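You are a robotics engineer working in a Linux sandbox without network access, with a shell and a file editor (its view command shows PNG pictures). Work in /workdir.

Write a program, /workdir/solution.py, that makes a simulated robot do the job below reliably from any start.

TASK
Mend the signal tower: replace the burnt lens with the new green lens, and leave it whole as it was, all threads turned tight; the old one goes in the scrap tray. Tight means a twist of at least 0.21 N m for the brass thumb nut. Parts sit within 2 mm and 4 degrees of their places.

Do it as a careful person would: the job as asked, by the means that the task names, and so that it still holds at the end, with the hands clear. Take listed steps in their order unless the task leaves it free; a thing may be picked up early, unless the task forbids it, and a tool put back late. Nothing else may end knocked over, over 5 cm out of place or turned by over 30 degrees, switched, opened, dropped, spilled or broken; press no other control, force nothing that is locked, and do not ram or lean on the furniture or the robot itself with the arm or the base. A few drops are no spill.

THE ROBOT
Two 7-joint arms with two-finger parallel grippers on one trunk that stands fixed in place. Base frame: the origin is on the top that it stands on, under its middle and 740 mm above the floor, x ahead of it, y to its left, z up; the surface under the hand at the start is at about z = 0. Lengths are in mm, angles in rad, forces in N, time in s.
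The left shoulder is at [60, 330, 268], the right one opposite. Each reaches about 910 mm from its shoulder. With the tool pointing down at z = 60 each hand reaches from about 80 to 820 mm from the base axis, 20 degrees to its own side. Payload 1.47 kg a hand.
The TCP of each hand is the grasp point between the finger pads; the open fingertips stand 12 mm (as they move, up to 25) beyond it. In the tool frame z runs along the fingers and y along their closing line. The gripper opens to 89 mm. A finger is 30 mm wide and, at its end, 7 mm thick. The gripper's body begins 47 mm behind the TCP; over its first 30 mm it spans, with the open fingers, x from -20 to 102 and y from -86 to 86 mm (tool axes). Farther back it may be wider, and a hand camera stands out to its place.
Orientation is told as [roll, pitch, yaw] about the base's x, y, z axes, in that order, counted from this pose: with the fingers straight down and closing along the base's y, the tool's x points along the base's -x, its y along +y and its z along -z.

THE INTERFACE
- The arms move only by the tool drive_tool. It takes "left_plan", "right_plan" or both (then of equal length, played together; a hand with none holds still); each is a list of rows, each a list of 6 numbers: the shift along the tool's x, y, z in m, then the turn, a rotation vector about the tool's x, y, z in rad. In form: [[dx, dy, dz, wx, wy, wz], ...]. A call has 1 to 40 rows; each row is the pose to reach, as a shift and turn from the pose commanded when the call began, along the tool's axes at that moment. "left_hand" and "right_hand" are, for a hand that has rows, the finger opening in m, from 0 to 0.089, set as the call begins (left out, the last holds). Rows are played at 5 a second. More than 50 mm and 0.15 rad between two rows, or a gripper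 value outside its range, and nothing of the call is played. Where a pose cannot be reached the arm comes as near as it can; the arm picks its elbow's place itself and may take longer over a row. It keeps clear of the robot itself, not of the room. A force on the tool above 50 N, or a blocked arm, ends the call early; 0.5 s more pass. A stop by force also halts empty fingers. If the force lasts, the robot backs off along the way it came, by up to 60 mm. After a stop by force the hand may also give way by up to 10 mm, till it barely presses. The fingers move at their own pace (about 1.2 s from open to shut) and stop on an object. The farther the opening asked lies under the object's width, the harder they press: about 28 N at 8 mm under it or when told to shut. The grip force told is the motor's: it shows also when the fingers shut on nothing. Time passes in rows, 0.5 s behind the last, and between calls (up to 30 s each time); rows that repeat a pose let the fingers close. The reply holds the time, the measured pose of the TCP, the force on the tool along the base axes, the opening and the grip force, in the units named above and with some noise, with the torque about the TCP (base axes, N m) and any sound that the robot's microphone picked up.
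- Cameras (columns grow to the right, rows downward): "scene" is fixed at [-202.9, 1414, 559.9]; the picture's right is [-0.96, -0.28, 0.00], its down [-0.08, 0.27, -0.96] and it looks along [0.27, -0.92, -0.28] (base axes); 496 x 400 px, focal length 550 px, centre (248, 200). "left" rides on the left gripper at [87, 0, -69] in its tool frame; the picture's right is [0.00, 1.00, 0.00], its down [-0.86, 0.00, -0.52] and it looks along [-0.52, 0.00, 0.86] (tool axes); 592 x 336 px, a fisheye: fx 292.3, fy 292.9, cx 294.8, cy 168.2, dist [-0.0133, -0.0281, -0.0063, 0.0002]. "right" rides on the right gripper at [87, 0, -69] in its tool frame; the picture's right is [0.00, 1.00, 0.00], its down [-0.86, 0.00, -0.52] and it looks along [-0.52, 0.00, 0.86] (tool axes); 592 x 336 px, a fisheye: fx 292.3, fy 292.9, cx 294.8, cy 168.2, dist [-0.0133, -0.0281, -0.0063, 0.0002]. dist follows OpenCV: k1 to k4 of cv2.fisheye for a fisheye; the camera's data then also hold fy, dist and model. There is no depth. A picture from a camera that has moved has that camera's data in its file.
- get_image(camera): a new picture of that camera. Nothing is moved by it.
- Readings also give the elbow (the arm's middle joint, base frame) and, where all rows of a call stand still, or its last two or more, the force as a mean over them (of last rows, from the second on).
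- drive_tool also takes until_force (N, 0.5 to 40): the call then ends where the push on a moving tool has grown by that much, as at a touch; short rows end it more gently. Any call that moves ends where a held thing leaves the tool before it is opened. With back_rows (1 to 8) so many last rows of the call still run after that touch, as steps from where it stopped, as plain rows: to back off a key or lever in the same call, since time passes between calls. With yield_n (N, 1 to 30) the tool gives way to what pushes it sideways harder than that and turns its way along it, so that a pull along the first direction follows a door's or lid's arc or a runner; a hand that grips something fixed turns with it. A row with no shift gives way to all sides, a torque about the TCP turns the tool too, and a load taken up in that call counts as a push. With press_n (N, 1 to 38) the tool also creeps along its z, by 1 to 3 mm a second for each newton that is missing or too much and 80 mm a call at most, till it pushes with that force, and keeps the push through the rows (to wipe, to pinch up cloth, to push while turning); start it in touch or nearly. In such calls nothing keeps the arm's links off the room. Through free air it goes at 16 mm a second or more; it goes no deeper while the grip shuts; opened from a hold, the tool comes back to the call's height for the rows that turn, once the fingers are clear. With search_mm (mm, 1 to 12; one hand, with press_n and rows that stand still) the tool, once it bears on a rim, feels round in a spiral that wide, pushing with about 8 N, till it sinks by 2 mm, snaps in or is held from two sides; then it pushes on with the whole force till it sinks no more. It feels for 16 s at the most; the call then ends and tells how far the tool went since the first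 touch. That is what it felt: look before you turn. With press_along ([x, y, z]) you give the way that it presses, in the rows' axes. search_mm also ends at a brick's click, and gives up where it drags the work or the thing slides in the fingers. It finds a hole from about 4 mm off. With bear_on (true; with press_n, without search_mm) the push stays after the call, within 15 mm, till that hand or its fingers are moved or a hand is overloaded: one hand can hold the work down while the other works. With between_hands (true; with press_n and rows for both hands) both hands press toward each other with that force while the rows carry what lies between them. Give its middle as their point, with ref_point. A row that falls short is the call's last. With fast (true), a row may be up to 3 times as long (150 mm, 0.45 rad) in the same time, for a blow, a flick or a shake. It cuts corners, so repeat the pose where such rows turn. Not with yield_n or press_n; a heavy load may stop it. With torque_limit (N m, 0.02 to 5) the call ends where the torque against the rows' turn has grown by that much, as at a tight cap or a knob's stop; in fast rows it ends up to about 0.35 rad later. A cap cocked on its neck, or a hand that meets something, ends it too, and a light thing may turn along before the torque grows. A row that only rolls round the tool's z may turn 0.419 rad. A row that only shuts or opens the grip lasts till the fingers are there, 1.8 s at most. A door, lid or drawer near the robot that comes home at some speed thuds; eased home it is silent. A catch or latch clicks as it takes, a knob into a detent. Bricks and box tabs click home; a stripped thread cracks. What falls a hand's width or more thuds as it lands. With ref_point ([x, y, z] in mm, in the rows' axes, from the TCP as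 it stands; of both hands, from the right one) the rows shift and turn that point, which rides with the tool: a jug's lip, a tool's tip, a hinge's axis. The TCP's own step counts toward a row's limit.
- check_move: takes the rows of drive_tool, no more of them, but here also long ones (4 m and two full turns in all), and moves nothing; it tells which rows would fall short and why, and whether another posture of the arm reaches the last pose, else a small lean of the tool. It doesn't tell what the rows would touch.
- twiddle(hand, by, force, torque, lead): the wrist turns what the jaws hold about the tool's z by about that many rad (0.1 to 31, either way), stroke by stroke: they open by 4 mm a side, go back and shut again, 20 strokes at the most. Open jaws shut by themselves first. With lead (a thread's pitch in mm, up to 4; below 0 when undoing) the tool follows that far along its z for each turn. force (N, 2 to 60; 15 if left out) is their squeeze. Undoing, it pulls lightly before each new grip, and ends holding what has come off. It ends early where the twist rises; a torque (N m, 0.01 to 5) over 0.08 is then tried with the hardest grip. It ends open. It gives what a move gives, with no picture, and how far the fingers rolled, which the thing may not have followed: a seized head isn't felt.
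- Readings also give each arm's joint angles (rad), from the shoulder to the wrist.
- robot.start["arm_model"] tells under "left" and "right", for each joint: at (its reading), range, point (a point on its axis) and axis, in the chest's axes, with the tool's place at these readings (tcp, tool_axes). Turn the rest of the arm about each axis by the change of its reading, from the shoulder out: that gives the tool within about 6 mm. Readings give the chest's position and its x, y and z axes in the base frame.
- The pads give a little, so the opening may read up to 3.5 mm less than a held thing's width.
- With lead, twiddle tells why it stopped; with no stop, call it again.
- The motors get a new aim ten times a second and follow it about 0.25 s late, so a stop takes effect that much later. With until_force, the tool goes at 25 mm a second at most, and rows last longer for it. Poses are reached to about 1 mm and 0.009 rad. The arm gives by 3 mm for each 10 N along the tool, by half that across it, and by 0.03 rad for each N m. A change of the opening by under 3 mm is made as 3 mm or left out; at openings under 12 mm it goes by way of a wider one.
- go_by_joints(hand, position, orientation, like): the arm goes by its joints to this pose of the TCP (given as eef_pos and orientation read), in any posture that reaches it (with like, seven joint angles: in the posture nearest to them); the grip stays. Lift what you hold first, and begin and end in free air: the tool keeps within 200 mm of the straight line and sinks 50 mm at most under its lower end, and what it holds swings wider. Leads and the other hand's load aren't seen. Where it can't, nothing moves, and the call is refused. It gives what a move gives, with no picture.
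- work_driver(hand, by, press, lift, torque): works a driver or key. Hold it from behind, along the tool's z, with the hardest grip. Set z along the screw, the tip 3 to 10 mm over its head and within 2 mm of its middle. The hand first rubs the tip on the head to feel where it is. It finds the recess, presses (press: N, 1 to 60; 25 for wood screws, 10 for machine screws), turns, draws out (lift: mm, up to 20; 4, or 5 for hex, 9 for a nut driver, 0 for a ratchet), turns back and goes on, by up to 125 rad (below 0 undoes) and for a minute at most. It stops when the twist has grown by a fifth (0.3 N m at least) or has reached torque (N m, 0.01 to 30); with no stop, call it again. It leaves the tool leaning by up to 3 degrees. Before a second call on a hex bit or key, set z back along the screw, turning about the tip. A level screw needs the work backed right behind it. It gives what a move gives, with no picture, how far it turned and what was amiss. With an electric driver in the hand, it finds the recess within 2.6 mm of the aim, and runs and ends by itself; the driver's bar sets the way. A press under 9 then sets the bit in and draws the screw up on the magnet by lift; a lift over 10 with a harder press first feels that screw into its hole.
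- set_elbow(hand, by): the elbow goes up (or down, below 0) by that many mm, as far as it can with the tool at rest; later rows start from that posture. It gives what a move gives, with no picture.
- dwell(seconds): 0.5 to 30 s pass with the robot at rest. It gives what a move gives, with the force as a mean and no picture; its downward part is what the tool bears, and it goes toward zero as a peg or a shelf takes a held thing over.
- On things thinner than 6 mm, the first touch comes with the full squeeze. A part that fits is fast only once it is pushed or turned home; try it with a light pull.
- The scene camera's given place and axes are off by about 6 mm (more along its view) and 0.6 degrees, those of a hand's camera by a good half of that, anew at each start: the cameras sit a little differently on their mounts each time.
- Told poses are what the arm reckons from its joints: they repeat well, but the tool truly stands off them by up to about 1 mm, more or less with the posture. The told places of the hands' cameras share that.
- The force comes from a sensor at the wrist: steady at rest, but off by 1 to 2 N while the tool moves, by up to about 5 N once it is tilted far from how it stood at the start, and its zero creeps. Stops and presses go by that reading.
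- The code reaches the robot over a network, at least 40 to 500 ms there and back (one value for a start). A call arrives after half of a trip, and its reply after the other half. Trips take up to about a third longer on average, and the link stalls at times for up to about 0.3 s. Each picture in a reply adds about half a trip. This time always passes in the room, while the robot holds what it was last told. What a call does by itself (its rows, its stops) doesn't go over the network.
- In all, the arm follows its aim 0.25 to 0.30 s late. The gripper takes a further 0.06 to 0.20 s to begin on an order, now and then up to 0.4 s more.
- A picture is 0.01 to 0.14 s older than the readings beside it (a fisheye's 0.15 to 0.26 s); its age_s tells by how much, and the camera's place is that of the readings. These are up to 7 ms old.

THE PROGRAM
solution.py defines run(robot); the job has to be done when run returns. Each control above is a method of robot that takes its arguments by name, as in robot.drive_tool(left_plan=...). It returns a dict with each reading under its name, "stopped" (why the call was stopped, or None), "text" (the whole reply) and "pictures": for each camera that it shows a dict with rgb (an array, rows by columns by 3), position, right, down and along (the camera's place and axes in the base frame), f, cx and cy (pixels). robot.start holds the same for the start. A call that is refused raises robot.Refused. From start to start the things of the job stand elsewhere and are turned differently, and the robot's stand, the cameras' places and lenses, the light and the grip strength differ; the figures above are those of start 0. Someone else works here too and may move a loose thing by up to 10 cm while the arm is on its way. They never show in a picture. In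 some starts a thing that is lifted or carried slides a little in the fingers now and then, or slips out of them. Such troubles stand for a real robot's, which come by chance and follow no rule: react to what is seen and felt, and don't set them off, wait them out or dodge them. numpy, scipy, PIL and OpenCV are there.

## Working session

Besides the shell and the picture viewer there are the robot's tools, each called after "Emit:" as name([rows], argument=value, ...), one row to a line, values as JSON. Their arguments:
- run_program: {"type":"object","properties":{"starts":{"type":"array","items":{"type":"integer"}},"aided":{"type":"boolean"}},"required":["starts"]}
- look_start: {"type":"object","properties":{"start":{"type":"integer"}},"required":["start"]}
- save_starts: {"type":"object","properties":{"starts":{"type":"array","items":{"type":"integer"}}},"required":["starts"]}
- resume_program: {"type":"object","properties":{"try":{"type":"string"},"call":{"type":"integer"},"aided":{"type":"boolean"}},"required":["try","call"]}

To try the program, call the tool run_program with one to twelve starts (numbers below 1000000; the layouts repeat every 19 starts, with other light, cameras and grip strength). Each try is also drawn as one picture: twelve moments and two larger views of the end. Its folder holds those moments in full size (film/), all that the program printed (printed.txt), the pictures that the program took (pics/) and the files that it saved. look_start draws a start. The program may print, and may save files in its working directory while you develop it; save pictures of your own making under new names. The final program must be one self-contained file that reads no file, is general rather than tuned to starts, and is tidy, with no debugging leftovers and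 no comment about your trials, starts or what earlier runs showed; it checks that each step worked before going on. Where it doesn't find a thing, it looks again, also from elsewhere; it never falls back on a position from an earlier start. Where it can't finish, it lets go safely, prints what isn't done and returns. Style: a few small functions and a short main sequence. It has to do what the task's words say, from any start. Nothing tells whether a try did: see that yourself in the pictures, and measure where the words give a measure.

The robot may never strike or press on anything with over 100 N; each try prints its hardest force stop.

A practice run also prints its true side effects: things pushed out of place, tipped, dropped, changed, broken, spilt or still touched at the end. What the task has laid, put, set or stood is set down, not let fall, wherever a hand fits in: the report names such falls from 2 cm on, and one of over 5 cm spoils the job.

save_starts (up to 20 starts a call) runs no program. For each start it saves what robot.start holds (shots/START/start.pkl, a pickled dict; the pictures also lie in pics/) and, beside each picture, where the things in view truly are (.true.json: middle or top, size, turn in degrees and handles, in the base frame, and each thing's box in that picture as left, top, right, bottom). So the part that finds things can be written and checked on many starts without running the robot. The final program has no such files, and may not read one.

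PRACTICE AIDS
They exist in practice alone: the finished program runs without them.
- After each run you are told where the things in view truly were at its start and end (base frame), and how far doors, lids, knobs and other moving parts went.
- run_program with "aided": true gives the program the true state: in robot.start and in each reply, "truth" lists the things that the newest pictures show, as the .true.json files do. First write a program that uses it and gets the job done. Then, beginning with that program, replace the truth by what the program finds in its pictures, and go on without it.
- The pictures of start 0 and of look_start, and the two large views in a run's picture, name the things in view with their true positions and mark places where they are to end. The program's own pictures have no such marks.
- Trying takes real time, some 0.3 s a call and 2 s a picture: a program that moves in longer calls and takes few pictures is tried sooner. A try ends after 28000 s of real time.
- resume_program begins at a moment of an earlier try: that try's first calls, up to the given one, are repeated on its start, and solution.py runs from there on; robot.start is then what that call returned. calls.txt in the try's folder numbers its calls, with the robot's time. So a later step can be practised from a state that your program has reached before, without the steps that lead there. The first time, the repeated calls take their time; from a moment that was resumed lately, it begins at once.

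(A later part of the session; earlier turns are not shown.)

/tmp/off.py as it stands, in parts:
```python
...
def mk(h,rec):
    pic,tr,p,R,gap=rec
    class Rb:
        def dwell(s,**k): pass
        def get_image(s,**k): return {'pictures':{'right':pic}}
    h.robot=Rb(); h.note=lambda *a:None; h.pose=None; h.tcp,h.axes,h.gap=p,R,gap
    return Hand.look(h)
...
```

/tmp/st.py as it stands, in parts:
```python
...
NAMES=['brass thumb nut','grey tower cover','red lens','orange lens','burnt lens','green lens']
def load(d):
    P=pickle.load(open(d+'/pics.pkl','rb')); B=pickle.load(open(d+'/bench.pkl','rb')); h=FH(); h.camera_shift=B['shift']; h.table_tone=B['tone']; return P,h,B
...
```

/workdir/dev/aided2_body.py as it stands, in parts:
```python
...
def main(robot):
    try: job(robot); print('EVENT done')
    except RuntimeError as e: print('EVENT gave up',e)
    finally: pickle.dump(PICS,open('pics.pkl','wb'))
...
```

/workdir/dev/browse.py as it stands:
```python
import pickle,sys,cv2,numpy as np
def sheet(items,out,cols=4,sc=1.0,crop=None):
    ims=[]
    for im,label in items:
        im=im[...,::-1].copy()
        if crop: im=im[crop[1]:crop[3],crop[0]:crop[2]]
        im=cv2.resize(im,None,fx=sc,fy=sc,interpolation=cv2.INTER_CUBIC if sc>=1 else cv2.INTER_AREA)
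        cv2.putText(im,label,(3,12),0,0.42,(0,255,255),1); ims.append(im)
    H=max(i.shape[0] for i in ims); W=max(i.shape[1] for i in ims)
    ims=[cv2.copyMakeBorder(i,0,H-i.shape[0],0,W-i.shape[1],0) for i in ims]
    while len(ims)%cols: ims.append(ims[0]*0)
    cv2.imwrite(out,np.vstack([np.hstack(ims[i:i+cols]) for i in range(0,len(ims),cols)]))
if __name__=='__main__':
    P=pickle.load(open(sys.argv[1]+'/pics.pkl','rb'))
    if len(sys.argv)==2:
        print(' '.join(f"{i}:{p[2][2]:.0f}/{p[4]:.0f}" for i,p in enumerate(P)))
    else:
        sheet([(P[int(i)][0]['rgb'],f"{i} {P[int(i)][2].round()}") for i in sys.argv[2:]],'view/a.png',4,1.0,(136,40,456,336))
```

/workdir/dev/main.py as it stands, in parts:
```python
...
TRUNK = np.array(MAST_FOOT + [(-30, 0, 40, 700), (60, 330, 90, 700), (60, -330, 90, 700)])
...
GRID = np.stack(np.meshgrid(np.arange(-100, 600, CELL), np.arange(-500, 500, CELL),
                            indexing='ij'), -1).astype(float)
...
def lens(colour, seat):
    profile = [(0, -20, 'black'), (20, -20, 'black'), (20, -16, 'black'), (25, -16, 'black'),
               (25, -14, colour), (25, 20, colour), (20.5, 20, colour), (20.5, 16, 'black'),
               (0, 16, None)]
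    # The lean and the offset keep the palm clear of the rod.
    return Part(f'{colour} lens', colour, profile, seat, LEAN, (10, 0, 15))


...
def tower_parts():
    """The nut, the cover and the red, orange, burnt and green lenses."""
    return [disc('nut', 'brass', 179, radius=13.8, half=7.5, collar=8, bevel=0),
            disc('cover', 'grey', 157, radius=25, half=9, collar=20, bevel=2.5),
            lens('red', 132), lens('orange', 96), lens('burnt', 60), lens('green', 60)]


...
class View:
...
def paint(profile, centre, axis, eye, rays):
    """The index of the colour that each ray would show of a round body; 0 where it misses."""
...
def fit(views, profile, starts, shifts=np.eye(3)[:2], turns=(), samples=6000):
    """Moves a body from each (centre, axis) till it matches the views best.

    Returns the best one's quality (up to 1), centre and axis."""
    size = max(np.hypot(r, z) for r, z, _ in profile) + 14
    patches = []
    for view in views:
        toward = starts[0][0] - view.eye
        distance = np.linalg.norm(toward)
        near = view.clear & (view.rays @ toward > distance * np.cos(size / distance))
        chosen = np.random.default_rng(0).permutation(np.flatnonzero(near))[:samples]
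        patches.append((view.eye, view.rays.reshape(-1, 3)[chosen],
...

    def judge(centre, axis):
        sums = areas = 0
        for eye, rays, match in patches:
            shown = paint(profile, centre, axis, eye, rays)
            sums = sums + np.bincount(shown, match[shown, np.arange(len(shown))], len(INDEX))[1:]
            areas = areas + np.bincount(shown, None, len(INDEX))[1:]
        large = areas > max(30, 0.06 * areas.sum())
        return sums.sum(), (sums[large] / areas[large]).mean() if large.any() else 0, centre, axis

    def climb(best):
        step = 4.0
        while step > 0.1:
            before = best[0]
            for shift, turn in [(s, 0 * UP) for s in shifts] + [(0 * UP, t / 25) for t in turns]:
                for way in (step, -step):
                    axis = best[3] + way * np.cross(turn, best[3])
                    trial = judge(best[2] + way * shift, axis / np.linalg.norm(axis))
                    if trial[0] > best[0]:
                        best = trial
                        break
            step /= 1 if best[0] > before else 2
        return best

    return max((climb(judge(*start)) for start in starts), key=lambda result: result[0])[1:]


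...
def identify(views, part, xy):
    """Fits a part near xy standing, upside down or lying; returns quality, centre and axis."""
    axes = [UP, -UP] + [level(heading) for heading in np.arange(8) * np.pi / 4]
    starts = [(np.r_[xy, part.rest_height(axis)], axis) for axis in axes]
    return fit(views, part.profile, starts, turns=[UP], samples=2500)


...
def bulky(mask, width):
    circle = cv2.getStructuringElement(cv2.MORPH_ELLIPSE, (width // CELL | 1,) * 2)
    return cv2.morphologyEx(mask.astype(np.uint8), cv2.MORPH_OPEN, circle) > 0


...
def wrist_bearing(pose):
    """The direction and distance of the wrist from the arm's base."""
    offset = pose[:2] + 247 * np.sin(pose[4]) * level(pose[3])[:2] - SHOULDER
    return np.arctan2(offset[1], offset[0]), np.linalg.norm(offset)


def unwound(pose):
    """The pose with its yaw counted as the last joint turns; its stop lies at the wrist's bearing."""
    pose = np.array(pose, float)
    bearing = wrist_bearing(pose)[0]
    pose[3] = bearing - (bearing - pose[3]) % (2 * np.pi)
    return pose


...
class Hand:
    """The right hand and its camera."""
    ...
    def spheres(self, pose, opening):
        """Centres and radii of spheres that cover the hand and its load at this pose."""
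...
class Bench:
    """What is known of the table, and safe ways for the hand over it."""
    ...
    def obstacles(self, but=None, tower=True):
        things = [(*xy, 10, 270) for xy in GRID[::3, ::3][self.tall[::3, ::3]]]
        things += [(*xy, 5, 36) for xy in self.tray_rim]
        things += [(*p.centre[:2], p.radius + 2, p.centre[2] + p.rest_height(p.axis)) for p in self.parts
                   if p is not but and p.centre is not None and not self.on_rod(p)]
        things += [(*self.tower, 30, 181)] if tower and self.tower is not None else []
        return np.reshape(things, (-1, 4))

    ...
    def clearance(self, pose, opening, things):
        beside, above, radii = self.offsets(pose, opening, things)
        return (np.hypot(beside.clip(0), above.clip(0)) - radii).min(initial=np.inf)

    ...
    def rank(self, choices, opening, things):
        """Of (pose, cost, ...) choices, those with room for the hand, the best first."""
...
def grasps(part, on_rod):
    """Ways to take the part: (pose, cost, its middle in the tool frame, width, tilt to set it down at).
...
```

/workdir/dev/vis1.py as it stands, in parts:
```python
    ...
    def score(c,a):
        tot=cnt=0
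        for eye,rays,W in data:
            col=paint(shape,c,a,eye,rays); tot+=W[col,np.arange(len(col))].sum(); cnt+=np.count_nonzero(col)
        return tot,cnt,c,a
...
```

```bash
cd /workdir; cat dev/trace.py dev/drops.py dev/ev.sh /tmp/off.py /tmp/st.py
```

```text
# ---- practice tracing
import pickle as _pk, sys as _sys, traceback as _tb, time as _time
np.set_printoptions(suppress=True,precision=2,linewidth=220)
_LOG=None; _PICS=[]; _TRUTH={}; _B=[]
_NAME={'nut':'brass thumb nut','cover':'grey tower cover'}
def _log(*a): _LOG.write(' '.join(map(str,a))+'\n'); _LOG.flush()
class _Spy:
    def __init__(s,r): s._r=r; s.start=r.start; s.Refused=r.Refused; s.n=0; s.stops=''; s.last=r.start
    def __getattr__(s,name):
        f=getattr(s._r,name)
        def call(**kw):
            s.n+=1
            try: o=f(**kw)
            except s.Refused as e: _log('#%d'%s.n,name,'REFUSED',e); raise
            for t in o.get('truth',[]):
                if 'centre' in t: _TRUTH[t['name']]=t
            if name=='get_image':
                _PICS.append((o['pictures']['right'],{t['name']:t for t in o.get('truth',[])},_B[0].hand.tcp,_B[0].hand.axes,_B[0].hand.gap)); _log('#%d'%s.n,'pic',len(_PICS)-1)
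            elif name=='check_move':
                if 'every row' not in o['text']: _log('#%d'%s.n,'CHECK',len(kw['right_plan']),o['text'][:260].replace('\n',' '))
            elif name!='dwell':
                k={a:(len(b) if 'plan' in a else np.round(b,3) if not isinstance(b,str) else b) for a,b in kw.items() if a not in('hand','like','press_along')}
                _log('#%d'%s.n,name[:5],*['%s=%s'%(a.replace('right_',''),b) for a,b in k.items()],'|',np.array(o['right_eef_pos']),np.array(o['right_orientation']),'F',o['right_wrist_force'],'gap',o['right_finger_gap'],'q',np.round(o['right_joint angles'],1),'t',o['time_s'])
                for l in o['text'].split('\n'):
                    if l.startswith('stops so far'):
                        if l!=s.stops: _log('     |',l)
                        s.stops=l
                    elif not l.startswith(('time_s','left_','right_','chest','head pan')) and 'joints allow' not in l: _log('     |',l[:300].replace('the force on the tool changed by as much as was asked','TOUCH'))
            return o
        return call
def _wrap(name,after=None):
    f=globals()[name]
    def g(*a,**k):
        part=next((x for x in a if isinstance(x,Part)),None)
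        if after is None: _log('==',name,part.name if part else '')
        try: r=f(*a,**k)
        except (Mishap,Stuck) as e: _log('EVENT',name,part.name if part else '',e); raise
        if after: after(a[0],part,r)
        return r
    globals()[name]=g
def _err(p):
    t=_TRUTH.get(_NAME.get(p.name,p.name))
    return '' if t is None or p.centre is None else 'err %s tilt %s'%(p.centre-t['centre'],t['tilt'])
_fit=fit; _Q=[0]
def fit(*a,**k):
    r=_fit(*a,**k); _Q[0]=round(float(r[0]),2); return r
for _n in('pick','set_aside','scrap','mount','locate','unscrew','screw_on','survey','withdraw'): _wrap(_n)
_wrap('confirm',lambda b,p,r:_log('SEE confirm',p.name,p.centre,p.axis,'moved %.1f'%r,'q',_Q[0],_err(p)))
_wrap('study',lambda b,p,r:_log('SEE study',p.name,r,p.centre,p.axis,'q',_Q[0],_err(p)))
_wrap('candidates',lambda b,p,r:_log('SEE cand',p.name,[c.round() for c in r]))
_wrap('rise_on_rod',lambda b,p,r:_log('SEE rod',p.name,r and round(r,1),'was',round(b.usual_rise.get(p.seat,99),1),'q',_Q[0],_TRUTH.get(_NAME.get(p.name,p.name),{}).get('centre')))
_wrap('calibrate',lambda b,p,r:_log('SEE cal',b.tower,b.hand.camera_shift))
_wrap('find_tray',lambda b,p,r:_log('SEE tray',r,b.tray,_TRUTH.get('scrap tray',{}).get('centre')))
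_run=run; _Bench=Bench
class Bench(_Bench):
    def __init__(s,h): _Bench.__init__(s,h); _B.append(s)
def run(robot):
    global _LOG
    _LOG=open('log.txt','w')
    try: globals().get('probe',_run)(_Spy(robot))
    except Exception: _log('EVENT crash',_tb.format_exc()); print(_tb.format_exc()[-600:])
    finally:
        _pk.dump(_PICS,open('pics.pkl','wb'))
        b=_B[0]; _pk.dump(dict(shift=b.hand.camera_shift,tone=b.hand.table_tone,tower=b.tower,tray=b.tray,rim=b.tray_rim,bare=b.bare,tall=b.tall,rise=b.usual_rise,parts=[(p.centre,p.axis) for p in b.parts]),open('bench.pkl','wb'))


# ---- practice only: forced drops
_move=Hand.move; _RNG=[]; _LEFT=[3]
def _dropping(s,*poses,**k):
    if not _RNG: _RNG.append(np.random.default_rng(int(abs(s.robot.start['right_eef_pos'][0])*10)))
    r=_RNG[0]
    if s.load is not None and len(poses)>3 and _LEFT[0] and r.random()<0.3:
        _LEFT[0]-=1; _move(s,*poses[:r.integers(2,len(poses)+1)],**k)
        if s.pose[2]>90 and np.linalg.norm(s.pose[:2]-_B[0].tower)>60:
            p=s.pose+[0,0,0,0,r.uniform(0,0.5)]
            if s.can_follow(p): _move(s,p)
        s.set_fingers(s.width+16); _log('EVENT forced drop at',s.pose); raise Mishap('dropped')
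    return _move(s,*poses,**k)
Hand.move=_dropping
#!/bin/bash
# events with the sightings that follow them
for d in "$@"; do echo "--- $d"; awk '/^EVENT/{n=1} n&&/^(EVENT|SEE (study|cand|confirm|rod))/{print} /^SEE rod/{n=0}' $d/log.txt | sed -E 's/ +/ /g; s/array//g; s/\. / /g; s/SEE //' | cut -c1-150; done
import sys,time,pickle,glob; sys.path.insert(0,'dev')
from main import *
np.set_printoptions(suppress=True,precision=2,linewidth=220)
class FH:
    camera_shift=np.zeros(3); table_tone=None; load=None
def mk(h,rec):
    pic,tr,p,R,gap=rec
    class Rb:
        def dwell(s,**k): pass
        def get_image(s,**k): return {'pictures':{'right':pic}}
    h.robot=Rb(); h.note=lambda *a:None; h.pose=None; h.tcp,h.axes,h.gap=p,R,gap
    return Hand.look(h)
if __name__=='__main__':
  for f in sorted(glob.glob('runs/0[12][60]_*/pics.pkl')):
    P=pickle.load(open(f,'rb')); h=FH(); b=Bench(h); t0=time.time(); V=[mk(h,P[i]) for i in range(3)]; K={}
    for i in range(3): K.update(P[i][1])
    a=find_tower(b,V); c=find_tray(b,V)
    seen = np.max([view.from_above(view.clear, 0) for view in V], axis=0) == 1
    b.bare = colour_maps(V, 'table', 0).max(0) > 0.3
    b.tall = (bulky(seen & ~b.bare, 70) & (GRID[..., 0] > 140) & (GRID[..., 1] > -400)& (distance_to(b.tower) > 75) & (distance_to(b.tray) > 105))
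    t1=time.time(); g=b.parts[5]; F=sorted([x for v in V for x in candidates(b,g,v)],key=lambda f:-f[0])
    print(f[5:16],a,c,b.tower-K['red lens']['centre'][:2],b.tray-K['scrap tray']['centre'][:2],np.linalg.norm(b.tray_rim[[0,12]]-b.tray_rim[[12,24]],axis=1),[(round(float(q),2),round(np.linalg.norm(c-K['green lens']['centre'])),round(a[2])) for q,c,a in F],round(t1-t0,1),round(time.time()-t1,1))
import sys; sys.path.insert(0,'/tmp')
from off import *
from browse import sheet
PAL=np.array([(0,0,0),(200,180,130),(40,40,90),(255,255,255),(150,160,190),(230,200,40),(120,80,30),(255,140,0),(255,0,0),(0,200,0)],np.uint8)
NAMES=['brass thumb nut','grey tower cover','red lens','orange lens','burnt lens','green lens']
def load(d):
    P=pickle.load(open(d+'/pics.pkl','rb')); B=pickle.load(open(d+'/bench.pkl','rb')); h=FH(); h.camera_shift=B['shift']; h.table_tone=B['tone']; return P,h,B
if __name__=='__main__':
  it=[]
  for a in sys.argv[1:]:
    d,pi,lo=a.split(':'); P,h,B=load(glob.glob('runs/'+d+'*')[0]); part=tower_parts()[int(pi)]; n=0
    for i,r in enumerate(P):
        t=r[1].get(NAMES[int(pi)])
        if i>=int(lo) and n<2 and t and t['centre'][2]<45 and np.linalg.norm(np.array(t['centre'])-r[2])<200 and np.linalg.norm((np.array(t['centre'])-r[2])[:2])<60:
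            v=mk(h,r); c=np.array(t['centre']); u=v.project(c).astype(int); k=int((part.radius+25)*300/np.linalg.norm(c-v.eye)); sl=np.s_[max(0,u[1]-k):u[1]+k,u[0]-k:u[0]+k]
            m=v.match.copy(); m[0]=0.001; m[INDEX['hole']]=0; n+=1
            it+=[(cv2.resize(r[0]['rgb'][sl],(300,300),interpolation=cv2.INTER_CUBIC),f"{d}:{i} tilt{t['tilt']} {c}"),(cv2.resize(PAL[m.argmax(0)][sl],(300,300),interpolation=cv2.INTER_NEAREST),'')]
            print(d,i,identify([v],part,c[:2]))
  sheet(it,'view/a.png',4,1)
```

```bash
cd /workdir; dev/ev.sh runs/027_start107 runs/027_start97 runs/027_start96 | head -90
```

```text
--- runs/027_start107
EVENT set_aside orange lens it slipped out of the fingers
cand orange lens [([351., 58.])]
study orange lens False None [0 0 1.] q 0.21 
cand orange lens []
cand orange lens []
cand orange lens []
EVENT locate orange lens the orange lens was not found
--- runs/027_start97
EVENT forced drop at [212.36 165.22 242.5 -0.76 0 ]
EVENT set_aside nut dropped
cand nut [([517., -76.])]
study nut False None [0 0 1.] q -0.37 
cand nut []
cand nut [([512., -78.]), ([195., 198.])]
study nut False None [0 0 1.] q 0.3 
study nut False None [0 0 1.] q -0.48 
cand nut []
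EVENT locate nut the nut was not found
--- runs/027_start96
EVENT forced drop at [237.35 102.28 242.8 -1.18 0.31]
EVENT set_aside cover dropped
cand cover [([198., 100.]), ([153., 177.]), ([303., 116.]), ([ 19., 465.])]
study cover True [199.75 106.25 25 ] [-0.22 0.98 0 ] q 0.82 err [-105.25 -11.75 16 ] tilt 0
EVENT pick cover the arm cannot reach it
cand cover [([ -2., -40.]), ([197., 98.]), ([304., 117.]), ([ 29., -306.])]
study cover False None [-0.22 0.98 0 ] q 0.74 
study cover True [192.62 106.12 25 ] [-0.2 0.98 0 ] q 0.66 err [-112.38 -11.88 16 ] tilt 0
EVENT pick cover the arm cannot reach it
cand cover [([154., 178.]), ([303., 117.]), ([194., 97.]), ([ -88., -259.])]
study cover True [169.12 196 25 ] [ 0.17 -0.99 0 ] q 0.94 err [-135.88 78 16 ] tilt 0
EVENT pick cover the arm cannot reach it
cand cover [([197., 98.]), ([303., 116.]), ([204., 193.]), ([ 35., -313.])]
study cover True [195.75 108 25 ] [-0.2 0.98 0 ] q 0.73 err [-109.25 -10 16 ] tilt 0
EVENT pick cover the arm cannot reach it
cand cover [([ 38., -17.]), ([195., 100.]), ([303., 117.]), ([ 44., -396.])]
study cover False None [-0.2 0.98 0 ] q 0.32 
study cover False None [-0.2 0.98 0 ] q 0.29 
study cover True [304.12 117.12 9 ] [0 0 1.] q 0.86 err [-0.88 -0.88 0 ] tilt 0
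confirm cover [304.25 117.62 9 ] [0 0 1.] moved 0.5 q 0.87 err [-0.75 -0.38 0 ] tilt 0
confirm cover [289.25 54.95 9.09] [0 0 1.] moved 0.5 q 0.89 err [-0.75 -1.05 0.09] tilt 0
rod red lens 1.5 was 99 q 0.59 [185.0, 150.0, 132.0]
EVENT forced drop at [271.37 -69.75 100 -0.41 0.95]
EVENT scrap burnt lens dropped
cand burnt lens [([222., -44.]), ([397., 50.])]
study burnt lens False None [0 0 1.] q -0.0 
study burnt lens False None [0 0 1.] q -0.16 
cand burnt lens [([-120., -209.])]
study burnt lens False None [0 0 1.] q 0.0 
cand burnt lens []
cand burnt lens [([404., 61.])]
study burnt lens False None [0 0 1.] q -0.22 
EVENT locate burnt lens the burnt lens was not found
```

View /workdir/view/a.png

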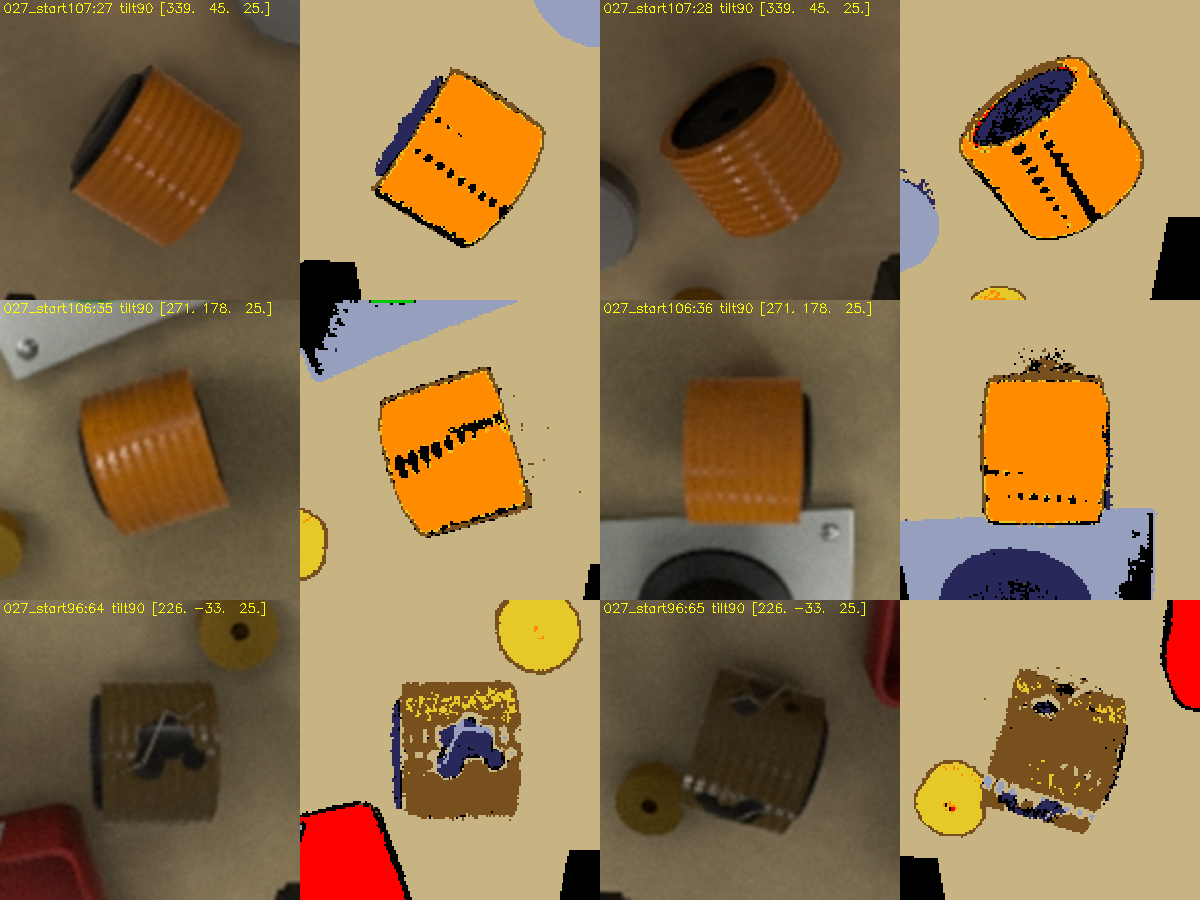

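```bash
cd /workdir; dev/ev.sh runs/027_start105 | head -24; grep -n "" runs/027_start105/log.txt | awk '/EVENT forced/{f=1} f' | grep -v "pic " | sed -n 1,140p | cut -c1-230 | grep -E "CHECK|==|EVENT|SEE|hand=" | head -70
```

```text
--- runs/027_start105
EVENT forced drop at [260.93 131.98 100 -0.93 0.38]
EVENT set_aside nut dropped
cand nut [([242., 174.]), ([131., 149.])]
study nut True [241.62 175.88 7.5 ] [-0 -0 -1.] q 0.85 err [ 0.62 -0.12 -0.5 ] tilt 180
confirm nut [241.88 175.62 7.5 ] [-0 -0 -1.] moved 0.4 q 0.49 err [ 0.88 -0.38 -0.5 ] tilt 180
confirm nut [305.65 -96.1 13.84] [-0.55 0.84 0 ] moved 1.4 q 0.76 err [ 1.65 -0.1 -0.16] tilt 90
confirm nut [305.02 -95.6 13.84] [-0.55 0.84 0 ] moved 0.8 q 0.91 err [ 1.02 0.4 -0.16] tilt 90
confirm nut [312.29 -90.86 13.81] [-0.54 0.84 0 ] moved 8.6 q 0.9 err [ 1.29 0.14 -0.19] tilt 90
confirm nut [312.29 -90.61 13.81] [-0.58 0.82 0 ] moved 0.2 q 0.92 err [ 1.29 0.39 -0.19] tilt 90
confirm nut [304.92 -95.38 13.8 ] [-0.55 0.83 0 ] moved 0.2 q 0.9 err [ 0.92 -0.38 -0.2 ] tilt 90
confirm nut [304.92 -94.88 13.8 ] [-0.59 0.81 0 ] moved 0.5 q 0.9 err [ 0.92 0.12 -0.2 ] tilt 90
confirm nut [305.92 -95.32 13.84] [-0.52 0.85 0 ] moved 0.6 q 0.89 err [ 0.92 -0.32 -0.16] tilt 90
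confirm nut [305.92 -95.32 13.84] [-0.54 0.84 0 ] moved 0.0 q 0.9 err [ 0.92 -0.32 -0.16] tilt 90
confirm nut [306.14 -93.63 13.81] [-0.58 0.82 0 ] moved 1.4 q 0.9 err [ 0.14 0.37 -0.19] tilt 90
confirm nut [306.64 -93.63 13.81] [-0.54 0.84 0 ] moved 0.5 q 0.9 err [ 0.64 0.37 -0.19] tilt 90
confirm nut [305.75 -94.03 13.8 ] [-0.55 0.84 0 ] moved 0.8 q 0.91 err [ 0.75 -0.03 -0.2 ] tilt 90
confirm nut [306 -93.91 13.8 ] [-0.57 0.82 0 ] moved 0.3 q 0.91 err [ 1 0.09 -0.2 ] tilt 90
confirm nut [305.16 -94.29 13.8 ] [-0.58 0.81 0 ] moved 0.4 q 0.91 err [ 0.16 -0.29 -0.2 ] tilt 90
confirm nut [305.16 -94.04 13.8 ] [-0.56 0.83 0 ] moved 0.2 q 0.88 err [ 0.16 -0.04 -0.2 ] tilt 90
confirm nut [305.21 -95 13.82] [-0.53 0.85 0 ] moved 0.3 q 0.9 err [ 0.21 -0 -0.18] tilt 90
confirm nut [305.21 -95 13.82] [-0.56 0.83 0 ] moved 0.0 q 0.9 err [ 0.21 -0 -0.18] tilt 90
confirm nut [305.4 -94.52 13.83] [-0.52 0.85 0 ] moved 0.3 q 0.89 err [ 0.4 0.48 -0.17] tilt 90
confirm nut [305.53 -94.52 13.83] [-0.52 0.85 0 ] moved 0.1 q 0.9 err [ 0.53 0.48 -0.17] tilt 90
124:EVENT forced drop at [260.93 131.98 100.    -0.93   0.38]
125:EVENT set_aside nut dropped
126:#120 drive plan=1 hand=0.066 | [260.8 132.6  99.8] [-0.    0.38 -0.93] F [0.7, 1.2, -0.8] gap 65.5 q [ 0.2  0.3  0.9  2.2  0.2  0.5 -1.3] t 328.9
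127:== locate nut
128:== survey 
137:SEE tray None [  44.39 -146.15] [43.0, -145.0, 18.0]
138:SEE cand nut [array([242., 174.]), array([131., 149.])]
144:SEE study nut True [241.62 175.88   7.5 ] [-0. -0. -1.] q 0.85 err [ 0.62 -0.12 -0.5 ] tilt 180
145:== pick nut
147:#148 drive plan=1 hand=0.044 | [241.7 175.5 100.1] [-0.   -0.56 -3.14] F [0.6, 1.0, -1.2] gap 43.7 q [0.6 0.7 0.6 1.7 0.2 1.2 1. ] t 363.3
150:SEE confirm nut [241.88 175.62   7.5 ] [-0. -0. -1.] moved 0.4 q 0.49 err [ 0.88 -0.38 -0.5 ] tilt 180
153:#154 drive plan=1 hand=0.016 | [241.9 176.   30. ] [-0.   -0.56 -3.14] F [0.4, 1.3, -1.1] gap 27.1 q [0.6 0.8 0.5 1.7 0.1 1.1 1. ] t 370.4
154:== set_aside nut
160:#160 drive plan=1 hand=0.045 | [ 317.  -113.4   25.9] [-0.    1.   -0.99] F [2.2, 3.5, -2.2] gap 44.9 q [ 0.4  0.4 -0.2  2.4  1.1  1.2 -2.9] t 383.1
163:SEE confirm nut [305.65 -96.1   13.84] [-0.55  0.84  0.  ] moved 1.4 q 0.76 err [ 1.65 -0.1  -0.16] tilt 90
164:== pick nut
166:#166 drive plan=1 hand=0.044 | [305.9 -96.5 100.1] [ 0.    0.   -0.99] F [-0.4, 0.4, 0.0] gap 44.9 q [ 0.5 -0.2  0.3  2.7  0.1  0.7 -1.5] t 388.9
169:SEE confirm nut [305.02 -95.6   13.84] [-0.55  0.84  0.  ] moved 0.8 q 0.91 err [ 1.02  0.4  -0.16] tilt 90
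172:#172 drive plan=1 hand=0.016 | [304.4 -95.6  28.6] [-0.   -0.   -0.99] F [-0.7, 0.0, 0.4] gap 27.1 q [ 0.5  0.   0.3  2.7 -0.   0.4 -1.4] t 396.0
173:== set_aside nut
178:#177 drive plan=1 hand=0.045 | [304.3 -95.4  28.5] [-0.    0.   -0.99] F [-0.4, 0.1, 0.4] gap 45.5 q [ 0.5  0.   0.3  2.7 -0.   0.4 -1.4] t 404.4
181:SEE confirm nut [312.29 -90.86  13.81] [-0.54  0.84  0.  ] moved 8.6 q 0.9 err [ 1.29  0.14 -0.19] tilt 90
182:== pick nut
184:#183 drive plan=1 hand=0.044 | [312.9 -90.5  99.5] [ 0.    0.   -0.99] F [-0.7, 0.2, -0.1] gap 42.3 q [ 0.5 -0.2  0.3  2.7  0.1  0.7 -1.5] t 409.4
187:SEE confirm nut [312.29 -90.61  13.81] [-0.58  0.82  0.  ] moved 0.2 q 0.92 err [ 1.29  0.39 -0.19] tilt 90
190:#189 drive plan=1 hand=0.016 | [312.1 -90.5  28.8] [ 0.  0. -1.] F [-0.6, 0.0, 0.4] gap 28.1 q [ 0.5  0.   0.3  2.7 -0.   0.4 -1.4] t 416.7
191:== set_aside nut
196:#194 drive plan=1 hand=0.046 | [304.5 -95.2  28.7] [-0.   -0.   -0.98] F [-0.4, 0.2, 0.5] gap 45.5 q [ 0.5  0.   0.3  2.7 -0.   0.4 -1.4] t 425.1
199:SEE confirm nut [304.92 -95.38  13.8 ] [-0.55  0.83  0.  ] moved 0.2 q 0.9 err [ 0.92 -0.38 -0.2 ] tilt 90
200:== pick nut
202:#200 drive plan=1 hand=0.044 | [304.3 -95.5 100. ] [ 0.   -0.   -0.98] F [-0.3, 0.2, 0.0] gap 42.8 q [ 0.5 -0.2  0.3  2.7  0.1  0.7 -1.5] t 430.2
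205:SEE confirm nut [304.92 -94.88  13.8 ] [-0.59  0.81  0.  ] moved 0.5 q 0.9 err [ 0.92  0.12 -0.2 ] tilt 90
208:#206 drive plan=1 hand=0.016 | [305.2 -94.3  28.5] [-0.    0.01 -0.98] F [-0.5, 0.5, 0.5] gap 27.6 q [ 0.5  0.   0.3  2.7  0.   0.4 -1.4] t 437.3
209:== set_aside nut
214:#211 drive plan=1 hand=0.046 | [305.6 -94.4  28.5] [ 0.   -0.   -0.98] F [-0.2, 0.3, 0.4] gap 45.5 q [ 0.5  0.   0.3  2.7 -0.   0.4 -1.4] t 445.7
217:SEE confirm nut [305.92 -95.32  13.84] [-0.52  0.85  0.  ] moved 0.6 q 0.89 err [ 0.92 -0.32 -0.16] tilt 90
218:== pick nut
220:#217 drive plan=1 hand=0.044 | [306.3 -94.8 100.1] [ 0.   -0.   -1.02] F [-0.6, 0.4, 0.2] gap 42.8 q [ 0.5 -0.2  0.3  2.7  0.1  0.7 -1.4] t 450.6
223:SEE confirm nut [305.92 -95.32  13.84] [-0.54  0.84  0.  ] moved 0.0 q 0.9 err [ 0.92 -0.32 -0.16] tilt 90
226:#223 drive plan=1 hand=0.016 | [306.3 -94.8  29.1] [ 0.   -0.   -1.02] F [-0.3, 0.0, 0.6] gap 28.1 q [ 0.4  0.   0.3  2.7 -0.   0.4 -1.3] t 457.7
227:== set_aside nut
232:#228 drive plan=1 hand=0.046 | [305.8 -94.3  29. ] [ 0.    0.   -0.98] F [-0.6, 0.0, 1.0] gap 46.0 q [ 0.5  0.   0.3  2.7 -0.   0.4 -1.4] t 466.3
235:SEE confirm nut [306.14 -93.63  13.81] [-0.58  0.82  0.  ] moved 1.4 q 0.9 err [ 0.14  0.37 -0.19] tilt 90
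236:== pick nut
238:#234 drive plan=1 hand=0.044 | [306.2 -94.3  99.9] [ 0.    0.   -0.96] F [-0.6, 0.0, 0.5] gap 42.8 q [ 0.5 -0.2  0.3  2.7  0.1  0.7 -1.5] t 471.7
241:SEE confirm nut [306.64 -93.63  13.81] [-0.54  0.84  0.  ] moved 0.5 q 0.9 err [ 0.64  0.37 -0.19] tilt 90
244:#240 drive plan=1 hand=0.016 | [307.  -93.3  28.8] [ 0.01  0.   -0.96] F [-0.7, 0.5, 1.0] gap 27.6 q [ 0.4  0.   0.3  2.7 -0.   0.4 -1.4] t 479.2
245:== set_aside nut
250:#245 drive plan=1 hand=0.046 | [305.4 -94.1  28.8] [ 0.    0.   -0.98] F [-0.3, 0.1, 1.0] gap 45.5 q [ 0.4  0.   0.3  2.7 -0.   0.4 -1.4] t 487.6
253:SEE confirm nut [305.75 -94.03  13.8 ] [-0.55  0.84  0.  ] moved 0.8 q 0.91 err [ 0.75 -0.03 -0.2 ] tilt 90
254:== pick nut
256:#251 drive plan=1 hand=0.044 | [305.8 -94.  100.4] [-0.01  0.   -0.99] F [-0.2, 0.4, 0.7] gap 42.8 q [ 0.5 -0.2  0.3  2.7  0.1  0.7 -1.5] t 492.0
259:SEE confirm nut [306.   -93.91  13.8 ] [-0.57  0.82  0.  ] moved 0.3 q 0.91 err [ 1.    0.09 -0.2 ] tilt 90
262:#257 drive plan=1 hand=0.016 | [305.9 -94.   28.3] [-0.    0.   -0.99] F [-0.6, 0.4, 1.2] gap 27.6 q [ 0.4  0.   0.3  2.7 -0.   0.4 -1.4] t 499.6
263:== set_aside nut
268:#262 drive plan=1 hand=0.046 | [305.  -94.8  28.1] [ 0.    0.   -0.98] F [-0.3, 0.0, 1.0] gap 45.5 q [ 0.4  0.   0.3  2.7 -0.   0.4 -1.4] t 508.0
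271:SEE confirm nut [305.16 -94.29  13.8 ] [-0.58  0.81  0.  ] moved 0.4 q 0.91 err [ 0.16 -0.29 -0.2 ] tilt 90
272:== pick nut
274:#268 drive plan=1 hand=0.044 | [305.7 -93.6 100.5] [ 0.   -0.   -0.95] F [-0.2, 0.1, 0.6] gap 42.8 q [ 0.5 -0.2  0.3  2.7  0.1  0.7 -1.5] t 513.1
277:SEE confirm nut [305.16 -94.04  13.8 ] [-0.56  0.83  0.  ] moved 0.2 q 0.88 err [ 0.16 -0.04 -0.2 ] tilt 90
280:#274 drive plan=1 hand=0.016 | [305.1 -94.5  29.2] [-0.   -0.   -0.95] F [-0.5, 0.0, 0.4] gap 28.1 q [ 0.4  0.   0.3  2.7 -0.   0.4 -1.4] t 520.2
281:== set_aside nut
```

```bash
cd /workdir; cat > /tmp/dbg.py <<'EOF'
import sys; sys.path.insert(0,'/tmp')
from st import *
def mkb(d):
    P,h,B=load(d); H=Hand.__new__(Hand); H.load=None; H.gap=44; H.camera_shift=B['shift']; H.table_tone=B['tone']
    b=Bench(H); b.tower,b.tray,b.tray_rim,b.bare,b.tall=B['tower'],B['tray'],B['rim'],B['bare'],B['tall']
    b.far_edge=GRID[bulky(b.bare,80)][:,0].max()
    for p,(c,a) in zip(b.parts,B['parts']): p.centre,p.axis=c,a
    return b,P,h
if __name__=='__main__':
    b,P,h=mkb('runs/027_start105'); n=b.parts[0]; n.centre=np.array([305.,-95,13.8]); n.axis=np.array([-.55,.835,0])
    print([(p.name,p.centre) for p in b.parts],b.tower,b.tray,b.far_edge)
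    for w in grasps(n,False)[:2]:
        pose=unwound(w[0]); print(pose,b.clearance(pose,44,b.obstacles(n)),b.clearance(pose,44,TRUNK),wrist_bearing(pose)); print(np.c_[b.hand.spheres(pose,44)][-5:])
    for w in b.rank(grasps(n,False),44,b.obstacles(n)): print(w)
EOF
python3 /tmp/dbg.py; cat dev/kin.py
```

```text
[('nut', array([305. , -95. ,  13.8])), ('cover', array([135.5 , 149.78, 157.  ])), ('red lens', array([135.5 , 149.78, 132.  ])), ('orange lens', array([135.5 , 149.78,  96.  ])), ('burnt lens', array([135.5 , 149.78,  60.  ])), ('green lens', array([206.25,  24.  ,  20.  ]))] [135.5  149.78] [  44.39 -146.15] 500.0
[293.98 -78.26  25.07  -0.99  -0.57] -15.386480261114272 116.521578013084 (np.float64(1.1541764805940413), np.float64(397.0066097867008))
[[264.29 -33.2  109.26  50.  ]
 [283.65 -62.58 137.75  25.  ]
 [228.88  20.56  46.61  22.  ]
 [243.51  -1.65 168.19  45.  ]
 [222.74  29.89 227.12  60.  ]]
[292.65 -76.24  13.6   -4.13   1.  ] -25.0 67.90419797418417 (np.float64(1.3006875591388067), np.float64(443.40541544294047))
[[246.36  -5.97  67.63  50.  ]
 [230.67  17.85  32.47  25.  ]
 [280.84 -58.33 131.96  22.  ]
 [213.96  43.22 105.45  45.  ]
 [181.56  92.41 143.27  60.  ]]
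(array([305.  , -95.  ,  28.8 ,  -0.99,   0.  ]), array([ 0.,  0., 15.]), np.float64(27.6), 0)
(array([307.44, -98.7 ,  28.13,  -0.99,   0.3 ]), array([ 0.,  0., 15.]), np.float64(27.6), 0.3)
(array([ 309.66, -102.07,   26.18,   -0.99,    0.6 ]), array([ 0.,  0., 15.]), np.float64(27.6), 0.6)
(array([305.  , -95.  ,  28.8 ,  -2.56,   0.  ]), array([ 0.,  0., 15.]), np.float64(15.0), 0)
(array([301.3 , -97.44,  28.13,  -2.56,   0.3 ]), array([ 0.,  0., 15.]), np.float64(15.0), 0.3)
(array([305.  , -95.  ,  28.8 ,  -4.13,   0.  ]), array([ 0.,  0., 15.]), np.float64(27.6), 0)
(array([302.56, -91.3 ,  28.13,  -4.13,   0.3 ]), array([ 0.,  0., 15.]), np.float64(27.6), 0.3)
(array([300.34, -87.93,  26.18,  -4.13,   0.6 ]), array([ 0.,  0., 15.]), np.float64(27.6), 0.6)
(array([297.93, -99.66,  26.18,  -2.56,   0.6 ]), array([ 0.,  0., 15.]), np.float64(15.0), 0.6)
(array([305.  , -95.  ,  28.8 ,   0.58,   0.  ]), array([ 0.,  0., 15.]), np.float64(15.0), 0)
(array([308.7 , -92.56,  28.13,   0.58,   0.3 ]), array([ 0.,  0., 15.]), np.float64(15.0), 0.3)
(array([312.07, -90.34,  26.18,   0.58,   0.6 ]), array([ 0.,  0., 15.]), np.float64(15.0), 0.6)
import numpy as np, pickle
from scipy.spatial.transform import Rotation as Rot
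from scipy.optimize import least_squares
M = pickle.load(open('/workdir/shots/0/start.pkl','rb'))['arm_model']
R0 = np.diag([-1., 1, -1])
def rot(r=0,p=0,y=0): return Rot.from_euler('xyz', [r,p,y]).as_matrix() @ R0
def fk(h,q):
    m=M[h]; R=np.eye(3); t=np.zeros(3); pts=[]
    for i in range(7):
        p=np.array(m['point'][i]); a=np.array(m['axis'][i]); a=a/np.linalg.norm(a)
        pts.append(R@p+t+[0,0,268])
        Ri=Rot.from_rotvec(a*(q[i]-m['at'][i])).as_matrix()
        t=t+R@(p-Ri@p); R=R@Ri
    return R@np.array(m['tcp'])+t+[0,0,268], R@np.array(m['tool_axes']).T, np.array(pts)
def ik(h,p,R,q0,w=0.002):
    lo,hi=np.array(M[h]['range']).T
    def f(q):
        P,Q,_=fk(h,q)
        return np.r_[(P-p)/100,Rot.from_matrix(R.T@Q).as_rotvec(),w*(q-q0)]
    s=least_squares(f,np.clip(q0,lo+1e-3,hi-1e-3),bounds=(lo,hi))
    return s.x, np.linalg.norm(s.fun[:6])
if __name__=='__main__':
    np.set_printoptions(precision=2,suppress=True)
    print(fk('left',[0.019, -1.651, 0.696, 2.569, 0.813, 2.072, 1.997]))
    print(fk('right',[0]*7)); print(fk('left',[0]*7))
```

```bash
cd /workdir; cp dev/main.py dev/main_027.py; python3 - <<'EOF'
s=open('dev/main.py').read()
old=s[s.index("    def judge(centre, axis):"):s.index("    def climb(best):")]
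new='''    def score(centre, axis):
        return sum(np.take_along_axis(match, paint(profile, centre, axis, eye, rays)[None], 0).sum()
                   for eye, rays, match in patches), centre, axis

'''
s=s.replace(old,new)
s=s.replace('''                    axis = best[3] + way * np.cross(turn, best[3])
                    trial = judge(best[2] + way * shift, axis / np.linalg.norm(axis))''','''                    axis = best[2] + way * np.cross(turn, best[2])
                    trial = score(best[1] + way * shift, axis / np.linalg.norm(axis))''')
s=s.replace('''    return max((climb(judge(*start)) for start in starts), key=lambda result: result[0])[1:]
''','''    total, centre, axis = max((climb(score(*start)) for start in starts), key=lambda result: result[0])
    shown = np.concatenate([paint(profile, centre, axis, eye, rays) for eye, rays, _ in patches])
    match = np.hstack([match for _, _, match in patches])
    if min((shown > 0).sum(), (shown == 0).sum()) < 30:
        return 0, centre, axis
    spill = match[np.bincount(shown[shown > 0]).argmax(), shown == 0].clip(0).mean()
    return total / (shown > 0).sum() - spill, centre, axis
''')
s=s.replace('''    Returns the best one's quality (up to 1), centre and axis."""''','''    Returns the best one's quality, centre and axis. The quality is the mean match (up to 1),
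    less the share of its surroundings that has its main colour too."""''')
s=s.replace("(25, -14, colour), (25, 20, colour)","(25, -15, colour), (25, 20, colour)")
open('dev/main.py','w').write(s)
EOF
cat > /tmp/bm.py <<'EOF'
import sys; sys.path.insert(0,'/tmp')
from st import *
import collections
rng=np.random.default_rng(1); R=[]
for d in sorted(glob.glob(sys.argv[1])):
    try: P,h,B=load(d)
    except Exception as e: continue
    parts=tower_parts(); done=collections.Counter()
    for i,r in enumerate(P):
        if r[2][2]>200: continue
        for k,nm in enumerate(NAMES):
            t=r[1].get(nm)
            if not t or 'centre' not in t: continue
            c=np.array(t['centre'])
            if c[2]>45 or np.linalg.norm((c-r[2])[:2])>45 or r[2][2]<60: continue
            key=(k,round(t['tilt']/90))
            if done[key]>=(4 if key[1] else 1): continue
            done[key]+=1
            v=mk(h,r); q,cc,a=identify([v],parts[k],c[:2]+rng.normal(0,7,2))
            fq=[round(float(identify([v],parts[j],c[:2])[0]),2) for j in range(6) if j!=k and (j,k) in ((0,4),(4,0),(0,3),(3,0),(3,4),(4,3),(2,3),(3,2),(1,4),(4,1),(1,5))]
            R.append((k,key[1],q,np.linalg.norm((cc-c)[:2]),max(fq,default=-1)))
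            if key[1] or q<0.6 or max(fq,default=-1)>0.2 or abs(a[2])<.7: print(d[5:],i,nm,t['tilt'],c,'q %.2f'%q,cc-c,a,fq)
R=np.array(R)
for k in range(6):
    for t in range(3):
        m=R[(R[:,0]==k)&(R[:,1]==t)]
        if len(m): print(NAMES[k],t,len(m),'q min %.2f med %.2f err max %.1f false max %.2f'%(m[:,2].min(),np.median(m[:,2]),m[:,3].max(),m[:,4].max()))
EOF
time python3 /tmp/bm.py 'runs/02[47]_*'
```

```text
024_start76 23 orange lens 0 [379.  55.  20.] q 0.63 [2.18 0.18 0.  ] [0. 0. 1.] [0.0, 0.23, 0.22]
024_start79 21 red lens 0 [395. -64.  20.] q 0.88 [ 0.9  -0.67  0.  ] [0. 0. 1.] [0.26]
024_start79 23 orange lens 0 [ 395. -169.   20.] q 0.69 [-0.47 -0.8   0.  ] [0. 0. 1.] [0.0, 0.26, 0.26]
024_start79 25 burnt lens 0 [ 252. -192.   24.] q 0.70 [ 1.43 -0.68 -4.  ] [0. 0. 1.] [0.0, 0.52, 0.35]
024_start80 19 grey tower cover 0 [277.  40.   9.] q 0.91 [-0.35  0.42  0.  ] [ 0.  0. -1.] [0.25]
024_start80 23 orange lens 0 [366.  39.  20.] q 0.60 [-1.18  0.72  0.  ] [0. 0. 1.] [0.0, 0.2, 0.22]
024_start80 25 burnt lens 0 [141.   1.  24.] q 0.64 [ 0.73 -0.7  -4.  ] [0. 0. 1.] [0.0, 0.47, 0.39]
024_start81 20 red lens 0 [ 229. -214.   20.] q 0.78 [ 0.91 -0.53  0.  ] [0. 0. 1.] [0.26]
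024_start81 22 orange lens 0 [ 365. -124.   20.] q 0.68 [ 0.25 -0.74  0.  ] [0. 0. 1.] [0.0, 0.32, 0.32]
024_start81 24 burnt lens 0 [211. -91.  24.] q 0.62 [ 1.31 -0.96 -4.  ] [0. 0. 1.] [0.0, 0.35, 0.39]
024_start82 23 orange lens 0 [425.  41.  20.] q 0.84 [-0.22 -1.    0.  ] [0. 0. 1.] [0.0, 0.21, 0.22]
024_start82 25 burnt lens 0 [ 295. -154.   24.] q 0.62 [ 2.15 -0.89 -4.  ] [0. 0. 1.] [-1.03, 0.61, 0.38]
024_start83 21 red lens 0 [274. -35.  20.] q 0.91 [ 0.75 -0.75  0.  ] [0. 0. 1.] [0.24]
024_start83 23 orange lens 0 [351.  40.  20.] q 0.77 [-0.23 -1.27  0.  ] [0. 0. 1.] [0.0, 0.24, 0.27]
024_start83 25 burnt lens 0 [  47. -161.   24.] q 0.84 [ 1.02  0.44 -4.  ] [0. 0. 1.] [0.0, -0.05, 0.37]
024_start83 27 green lens 0 [103. 136.  20.] q 0.90 [ 0.83 -0.22  0.  ] [0. 0. 1.] [0.95]
024_start89 23 brass thumb nut 180 [305. 179.   8.] q 0.89 [ 0.32  1.77 -0.5 ] [ 0.  0. -1.] [0.0, 0.0]
024_start90 21 red lens 0 [320.   9.  20.] q 0.90 [ 0.55 -0.14  0.  ] [0. 0. 1.] [0.26]
024_start90 23 orange lens 0 [200. 489.  20.] q 0.88 [-0.04 -0.37  0.  ] [0. 0. 1.] [0.0, 0.23, 0.21]
024_start90 26 burnt lens 0 [170.  17.  24.] q 0.67 [ 1.19 -0.74 -4.  ] [0. 0. 1.] [-1.04, 0.44, 0.41]
024_start91 23 orange lens 0 [289. -34.  20.] q 0.64 [ 1.64 -0.76  0.  ] [0. 0. 1.] [0.0, 0.21, 0.24]
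024_start91 25 burnt lens 0 [151.  -5.  24.] q 0.84 [ 1.9   0.23 -4.  ] [0. 0. 1.] [0.46, 0.0, 0.27]
024_start92 21 red lens 0 [335. -50.  20.] q 0.78 [-0.09 -0.82  0.  ] [0. 0. 1.] [0.23]
024_start92 23 orange lens 0 [395.  26.  20.] q 0.76 [-0.63 -1.48  0.  ] [0. 0. 1.] [0.0, 0.22, 0.29]
024_start92 25 burnt lens 0 [ 211. -116.   24.] q 0.67 [ 1.65 -1.15 -4.  ] [0. 0. 1.] [-1.02, 0.43, 0.38]
024_start94 21 red lens 0 [319.  56.  20.] q 0.81 [ 1.75 -0.46  0.  ] [0. 0. 1.] [0.26]
024_start94 23 orange lens 0 [395. 205.  20.] q 0.84 [ 0.76 -0.71  0.  ] [0. 0. 1.] [0.0, 0.24, 0.25]
024_start94 25 burnt lens 0 [131. -49.  24.] q 0.61 [ 2.92 -0.8  -4.  ] [0. 0. 1.] [0.0, 0.42, 0.4]
027_start105 21 brass thumb nut 180 [241. 176.   8.] q 0.88 [ 1.19 -0.53 -0.5 ] [ 0.  0. -1.] [0.0, 0.0]
027_start105 22 brass thumb nut 180 [241. 176.   8.] q 0.85 [ 0.16  0.2  -0.5 ] [ 0.  0. -1.] [0.0, -0.85]
027_start105 23 brass thumb nut 180 [241. 176.   8.] q 0.49 [ 0.76 -0.16 -0.5 ] [ 0.  0. -1.] [0.64, 0.64]
027_start105 24 brass thumb nut 90 [304. -96.  14.] q 0.74 [ 1.26  0.35 -0.2 ] [-0.61  0.79  0.  ] [0.0, 0.0]
027_start105 25 brass thumb nut 90 [304. -96.  14.] q 0.93 [ 1.3   0.63 -0.2 ] [-0.57  0.82  0.  ] [0.0, 0.0]
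027_start105 26 brass thumb nut 90 [311. -91.  14.] q 0.89 [ 1.35  0.2  -0.2 ] [-0.57  0.82  0.  ] [0.0, 0.0]
027_start105 27 brass thumb nut 90 [311. -91.  14.] q 0.93 [ 1.    0.12 -0.2 ] [-0.54  0.84  0.  ] [0.0, 0.0]
027_start106 21 red lens 0 [380. 115.  20.] q 0.77 [-0.54 -1.13  0.  ] [0. 0. 1.] [0.26]
027_start106 24 orange lens 0 [395.  -5.  20.] q 0.58 [-0.64 -0.05  0.  ] [0. 0. 1.] [-1.01, 0.24, 0.28]
027_start106 26 burnt lens 0 [213. -72.  24.] q 0.62 [ 1.14  0.14 -4.  ] [0. 0. 1.] [0.0, -0.13, 0.33]
027_start106 35 orange lens 90 [271. 178.  25.] q 0.58 [ 0.52 -1.5   0.  ] [0.03 1.   0.  ] [0.0, 0.0, 0.0]
027_start106 36 orange lens 90 [271. 178.  25.] q 0.71 [ 0.54 -0.51  0.  ] [0.12 0.99 0.  ] [0.0, 0.97, 0.0]
027_start107 21 red lens 0 [200.  -5.  20.] q 0.73 [-0.44 -0.04  0.  ] [0. 0. 1.] [0.24]
027_start107 27 orange lens 90 [339.  45.  25.] q 0.63 [-1.4   0.12  0.  ] [0.83 0.55 0.  ] [0.0, 0.0, 0.0]
027_start107 28 orange lens 90 [339.  45.  25.] q 0.39 [ 1.74 -0.74  0.  ] [0.86 0.51 0.  ] [0.0, 0.0, -0.61]
027_start95 22 brass thumb nut 90 [232. -48.  14.] q 0.63 [ 0.8   0.43 -0.2 ] [0.92 0.4  0.  ] [0.0, 0.0]
027_start95 23 brass thumb nut 90 [232. -48.  14.] q 0.64 [-0.4  -0.34 -0.2 ] [0.91 0.41 0.  ] [0.0, 0.0]
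027_start95 24 brass thumb nut 90 [232. -48.  14.] q 0.85 [ 0.46 -0.15 -0.2 ] [0.94 0.34 0.  ] [0.0, 0.0]
027_start95 25 brass thumb nut 90 [367.  37.  14.] q 0.89 [-0.55  0.38 -0.2 ] [0.82 0.58 0.  ] [0.0, 0.0]
027_start96 58 orange lens 0 [379.  70.  20.] q 0.68 [-0.21 -0.04  0.  ] [0. 0. 1.] [0.0, 0.19, 0.23]
027_start96 64 burnt lens 90 [226. -33.  25.] q 0.32 [-0.14 -1.48  0.  ] [0.39 0.92 0.  ] [0.0, 0.0, 0.0]
027_start96 65 burnt lens 90 [226. -33.  25.] q 0.41 [ 1.04 -2.2   0.  ] [0.34 0.94 0.  ] [0.0, 0.0, 0.0]
brass thumb nut 0 14 q min 0.88 med 0.92 err max 2.0 false max 0.00
brass thumb nut 1 8 q min 0.63 med 0.87 err max 1.4 false max 0.00
brass thumb nut 2 4 q min 0.49 med 0.86 err max 1.8 false max 0.64
grey tower cover 0 14 q min 0.84 med 0.91 err max 1.9 false max 0.25
red lens 0 13 q min 0.70 med 0.82 err max 2.0 false max 0.26
orange lens 0 12 q min 0.58 med 0.69 err max 2.2 false max 0.32
orange lens 1 4 q min 0.39 med 0.61 err max 1.9 false max 0.97
burnt lens 0 10 q min 0.61 med 0.65 err max 3.0 false max 0.61
burnt lens 1 2 q min 0.32 med 0.37 err max 2.4 false max 0.00
green lens 0 18 q min 0.81 med 0.89 err max 1.8 false max 0.95
real	1m6.869s
user	1m6.520s
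sys	0m0.408s
```

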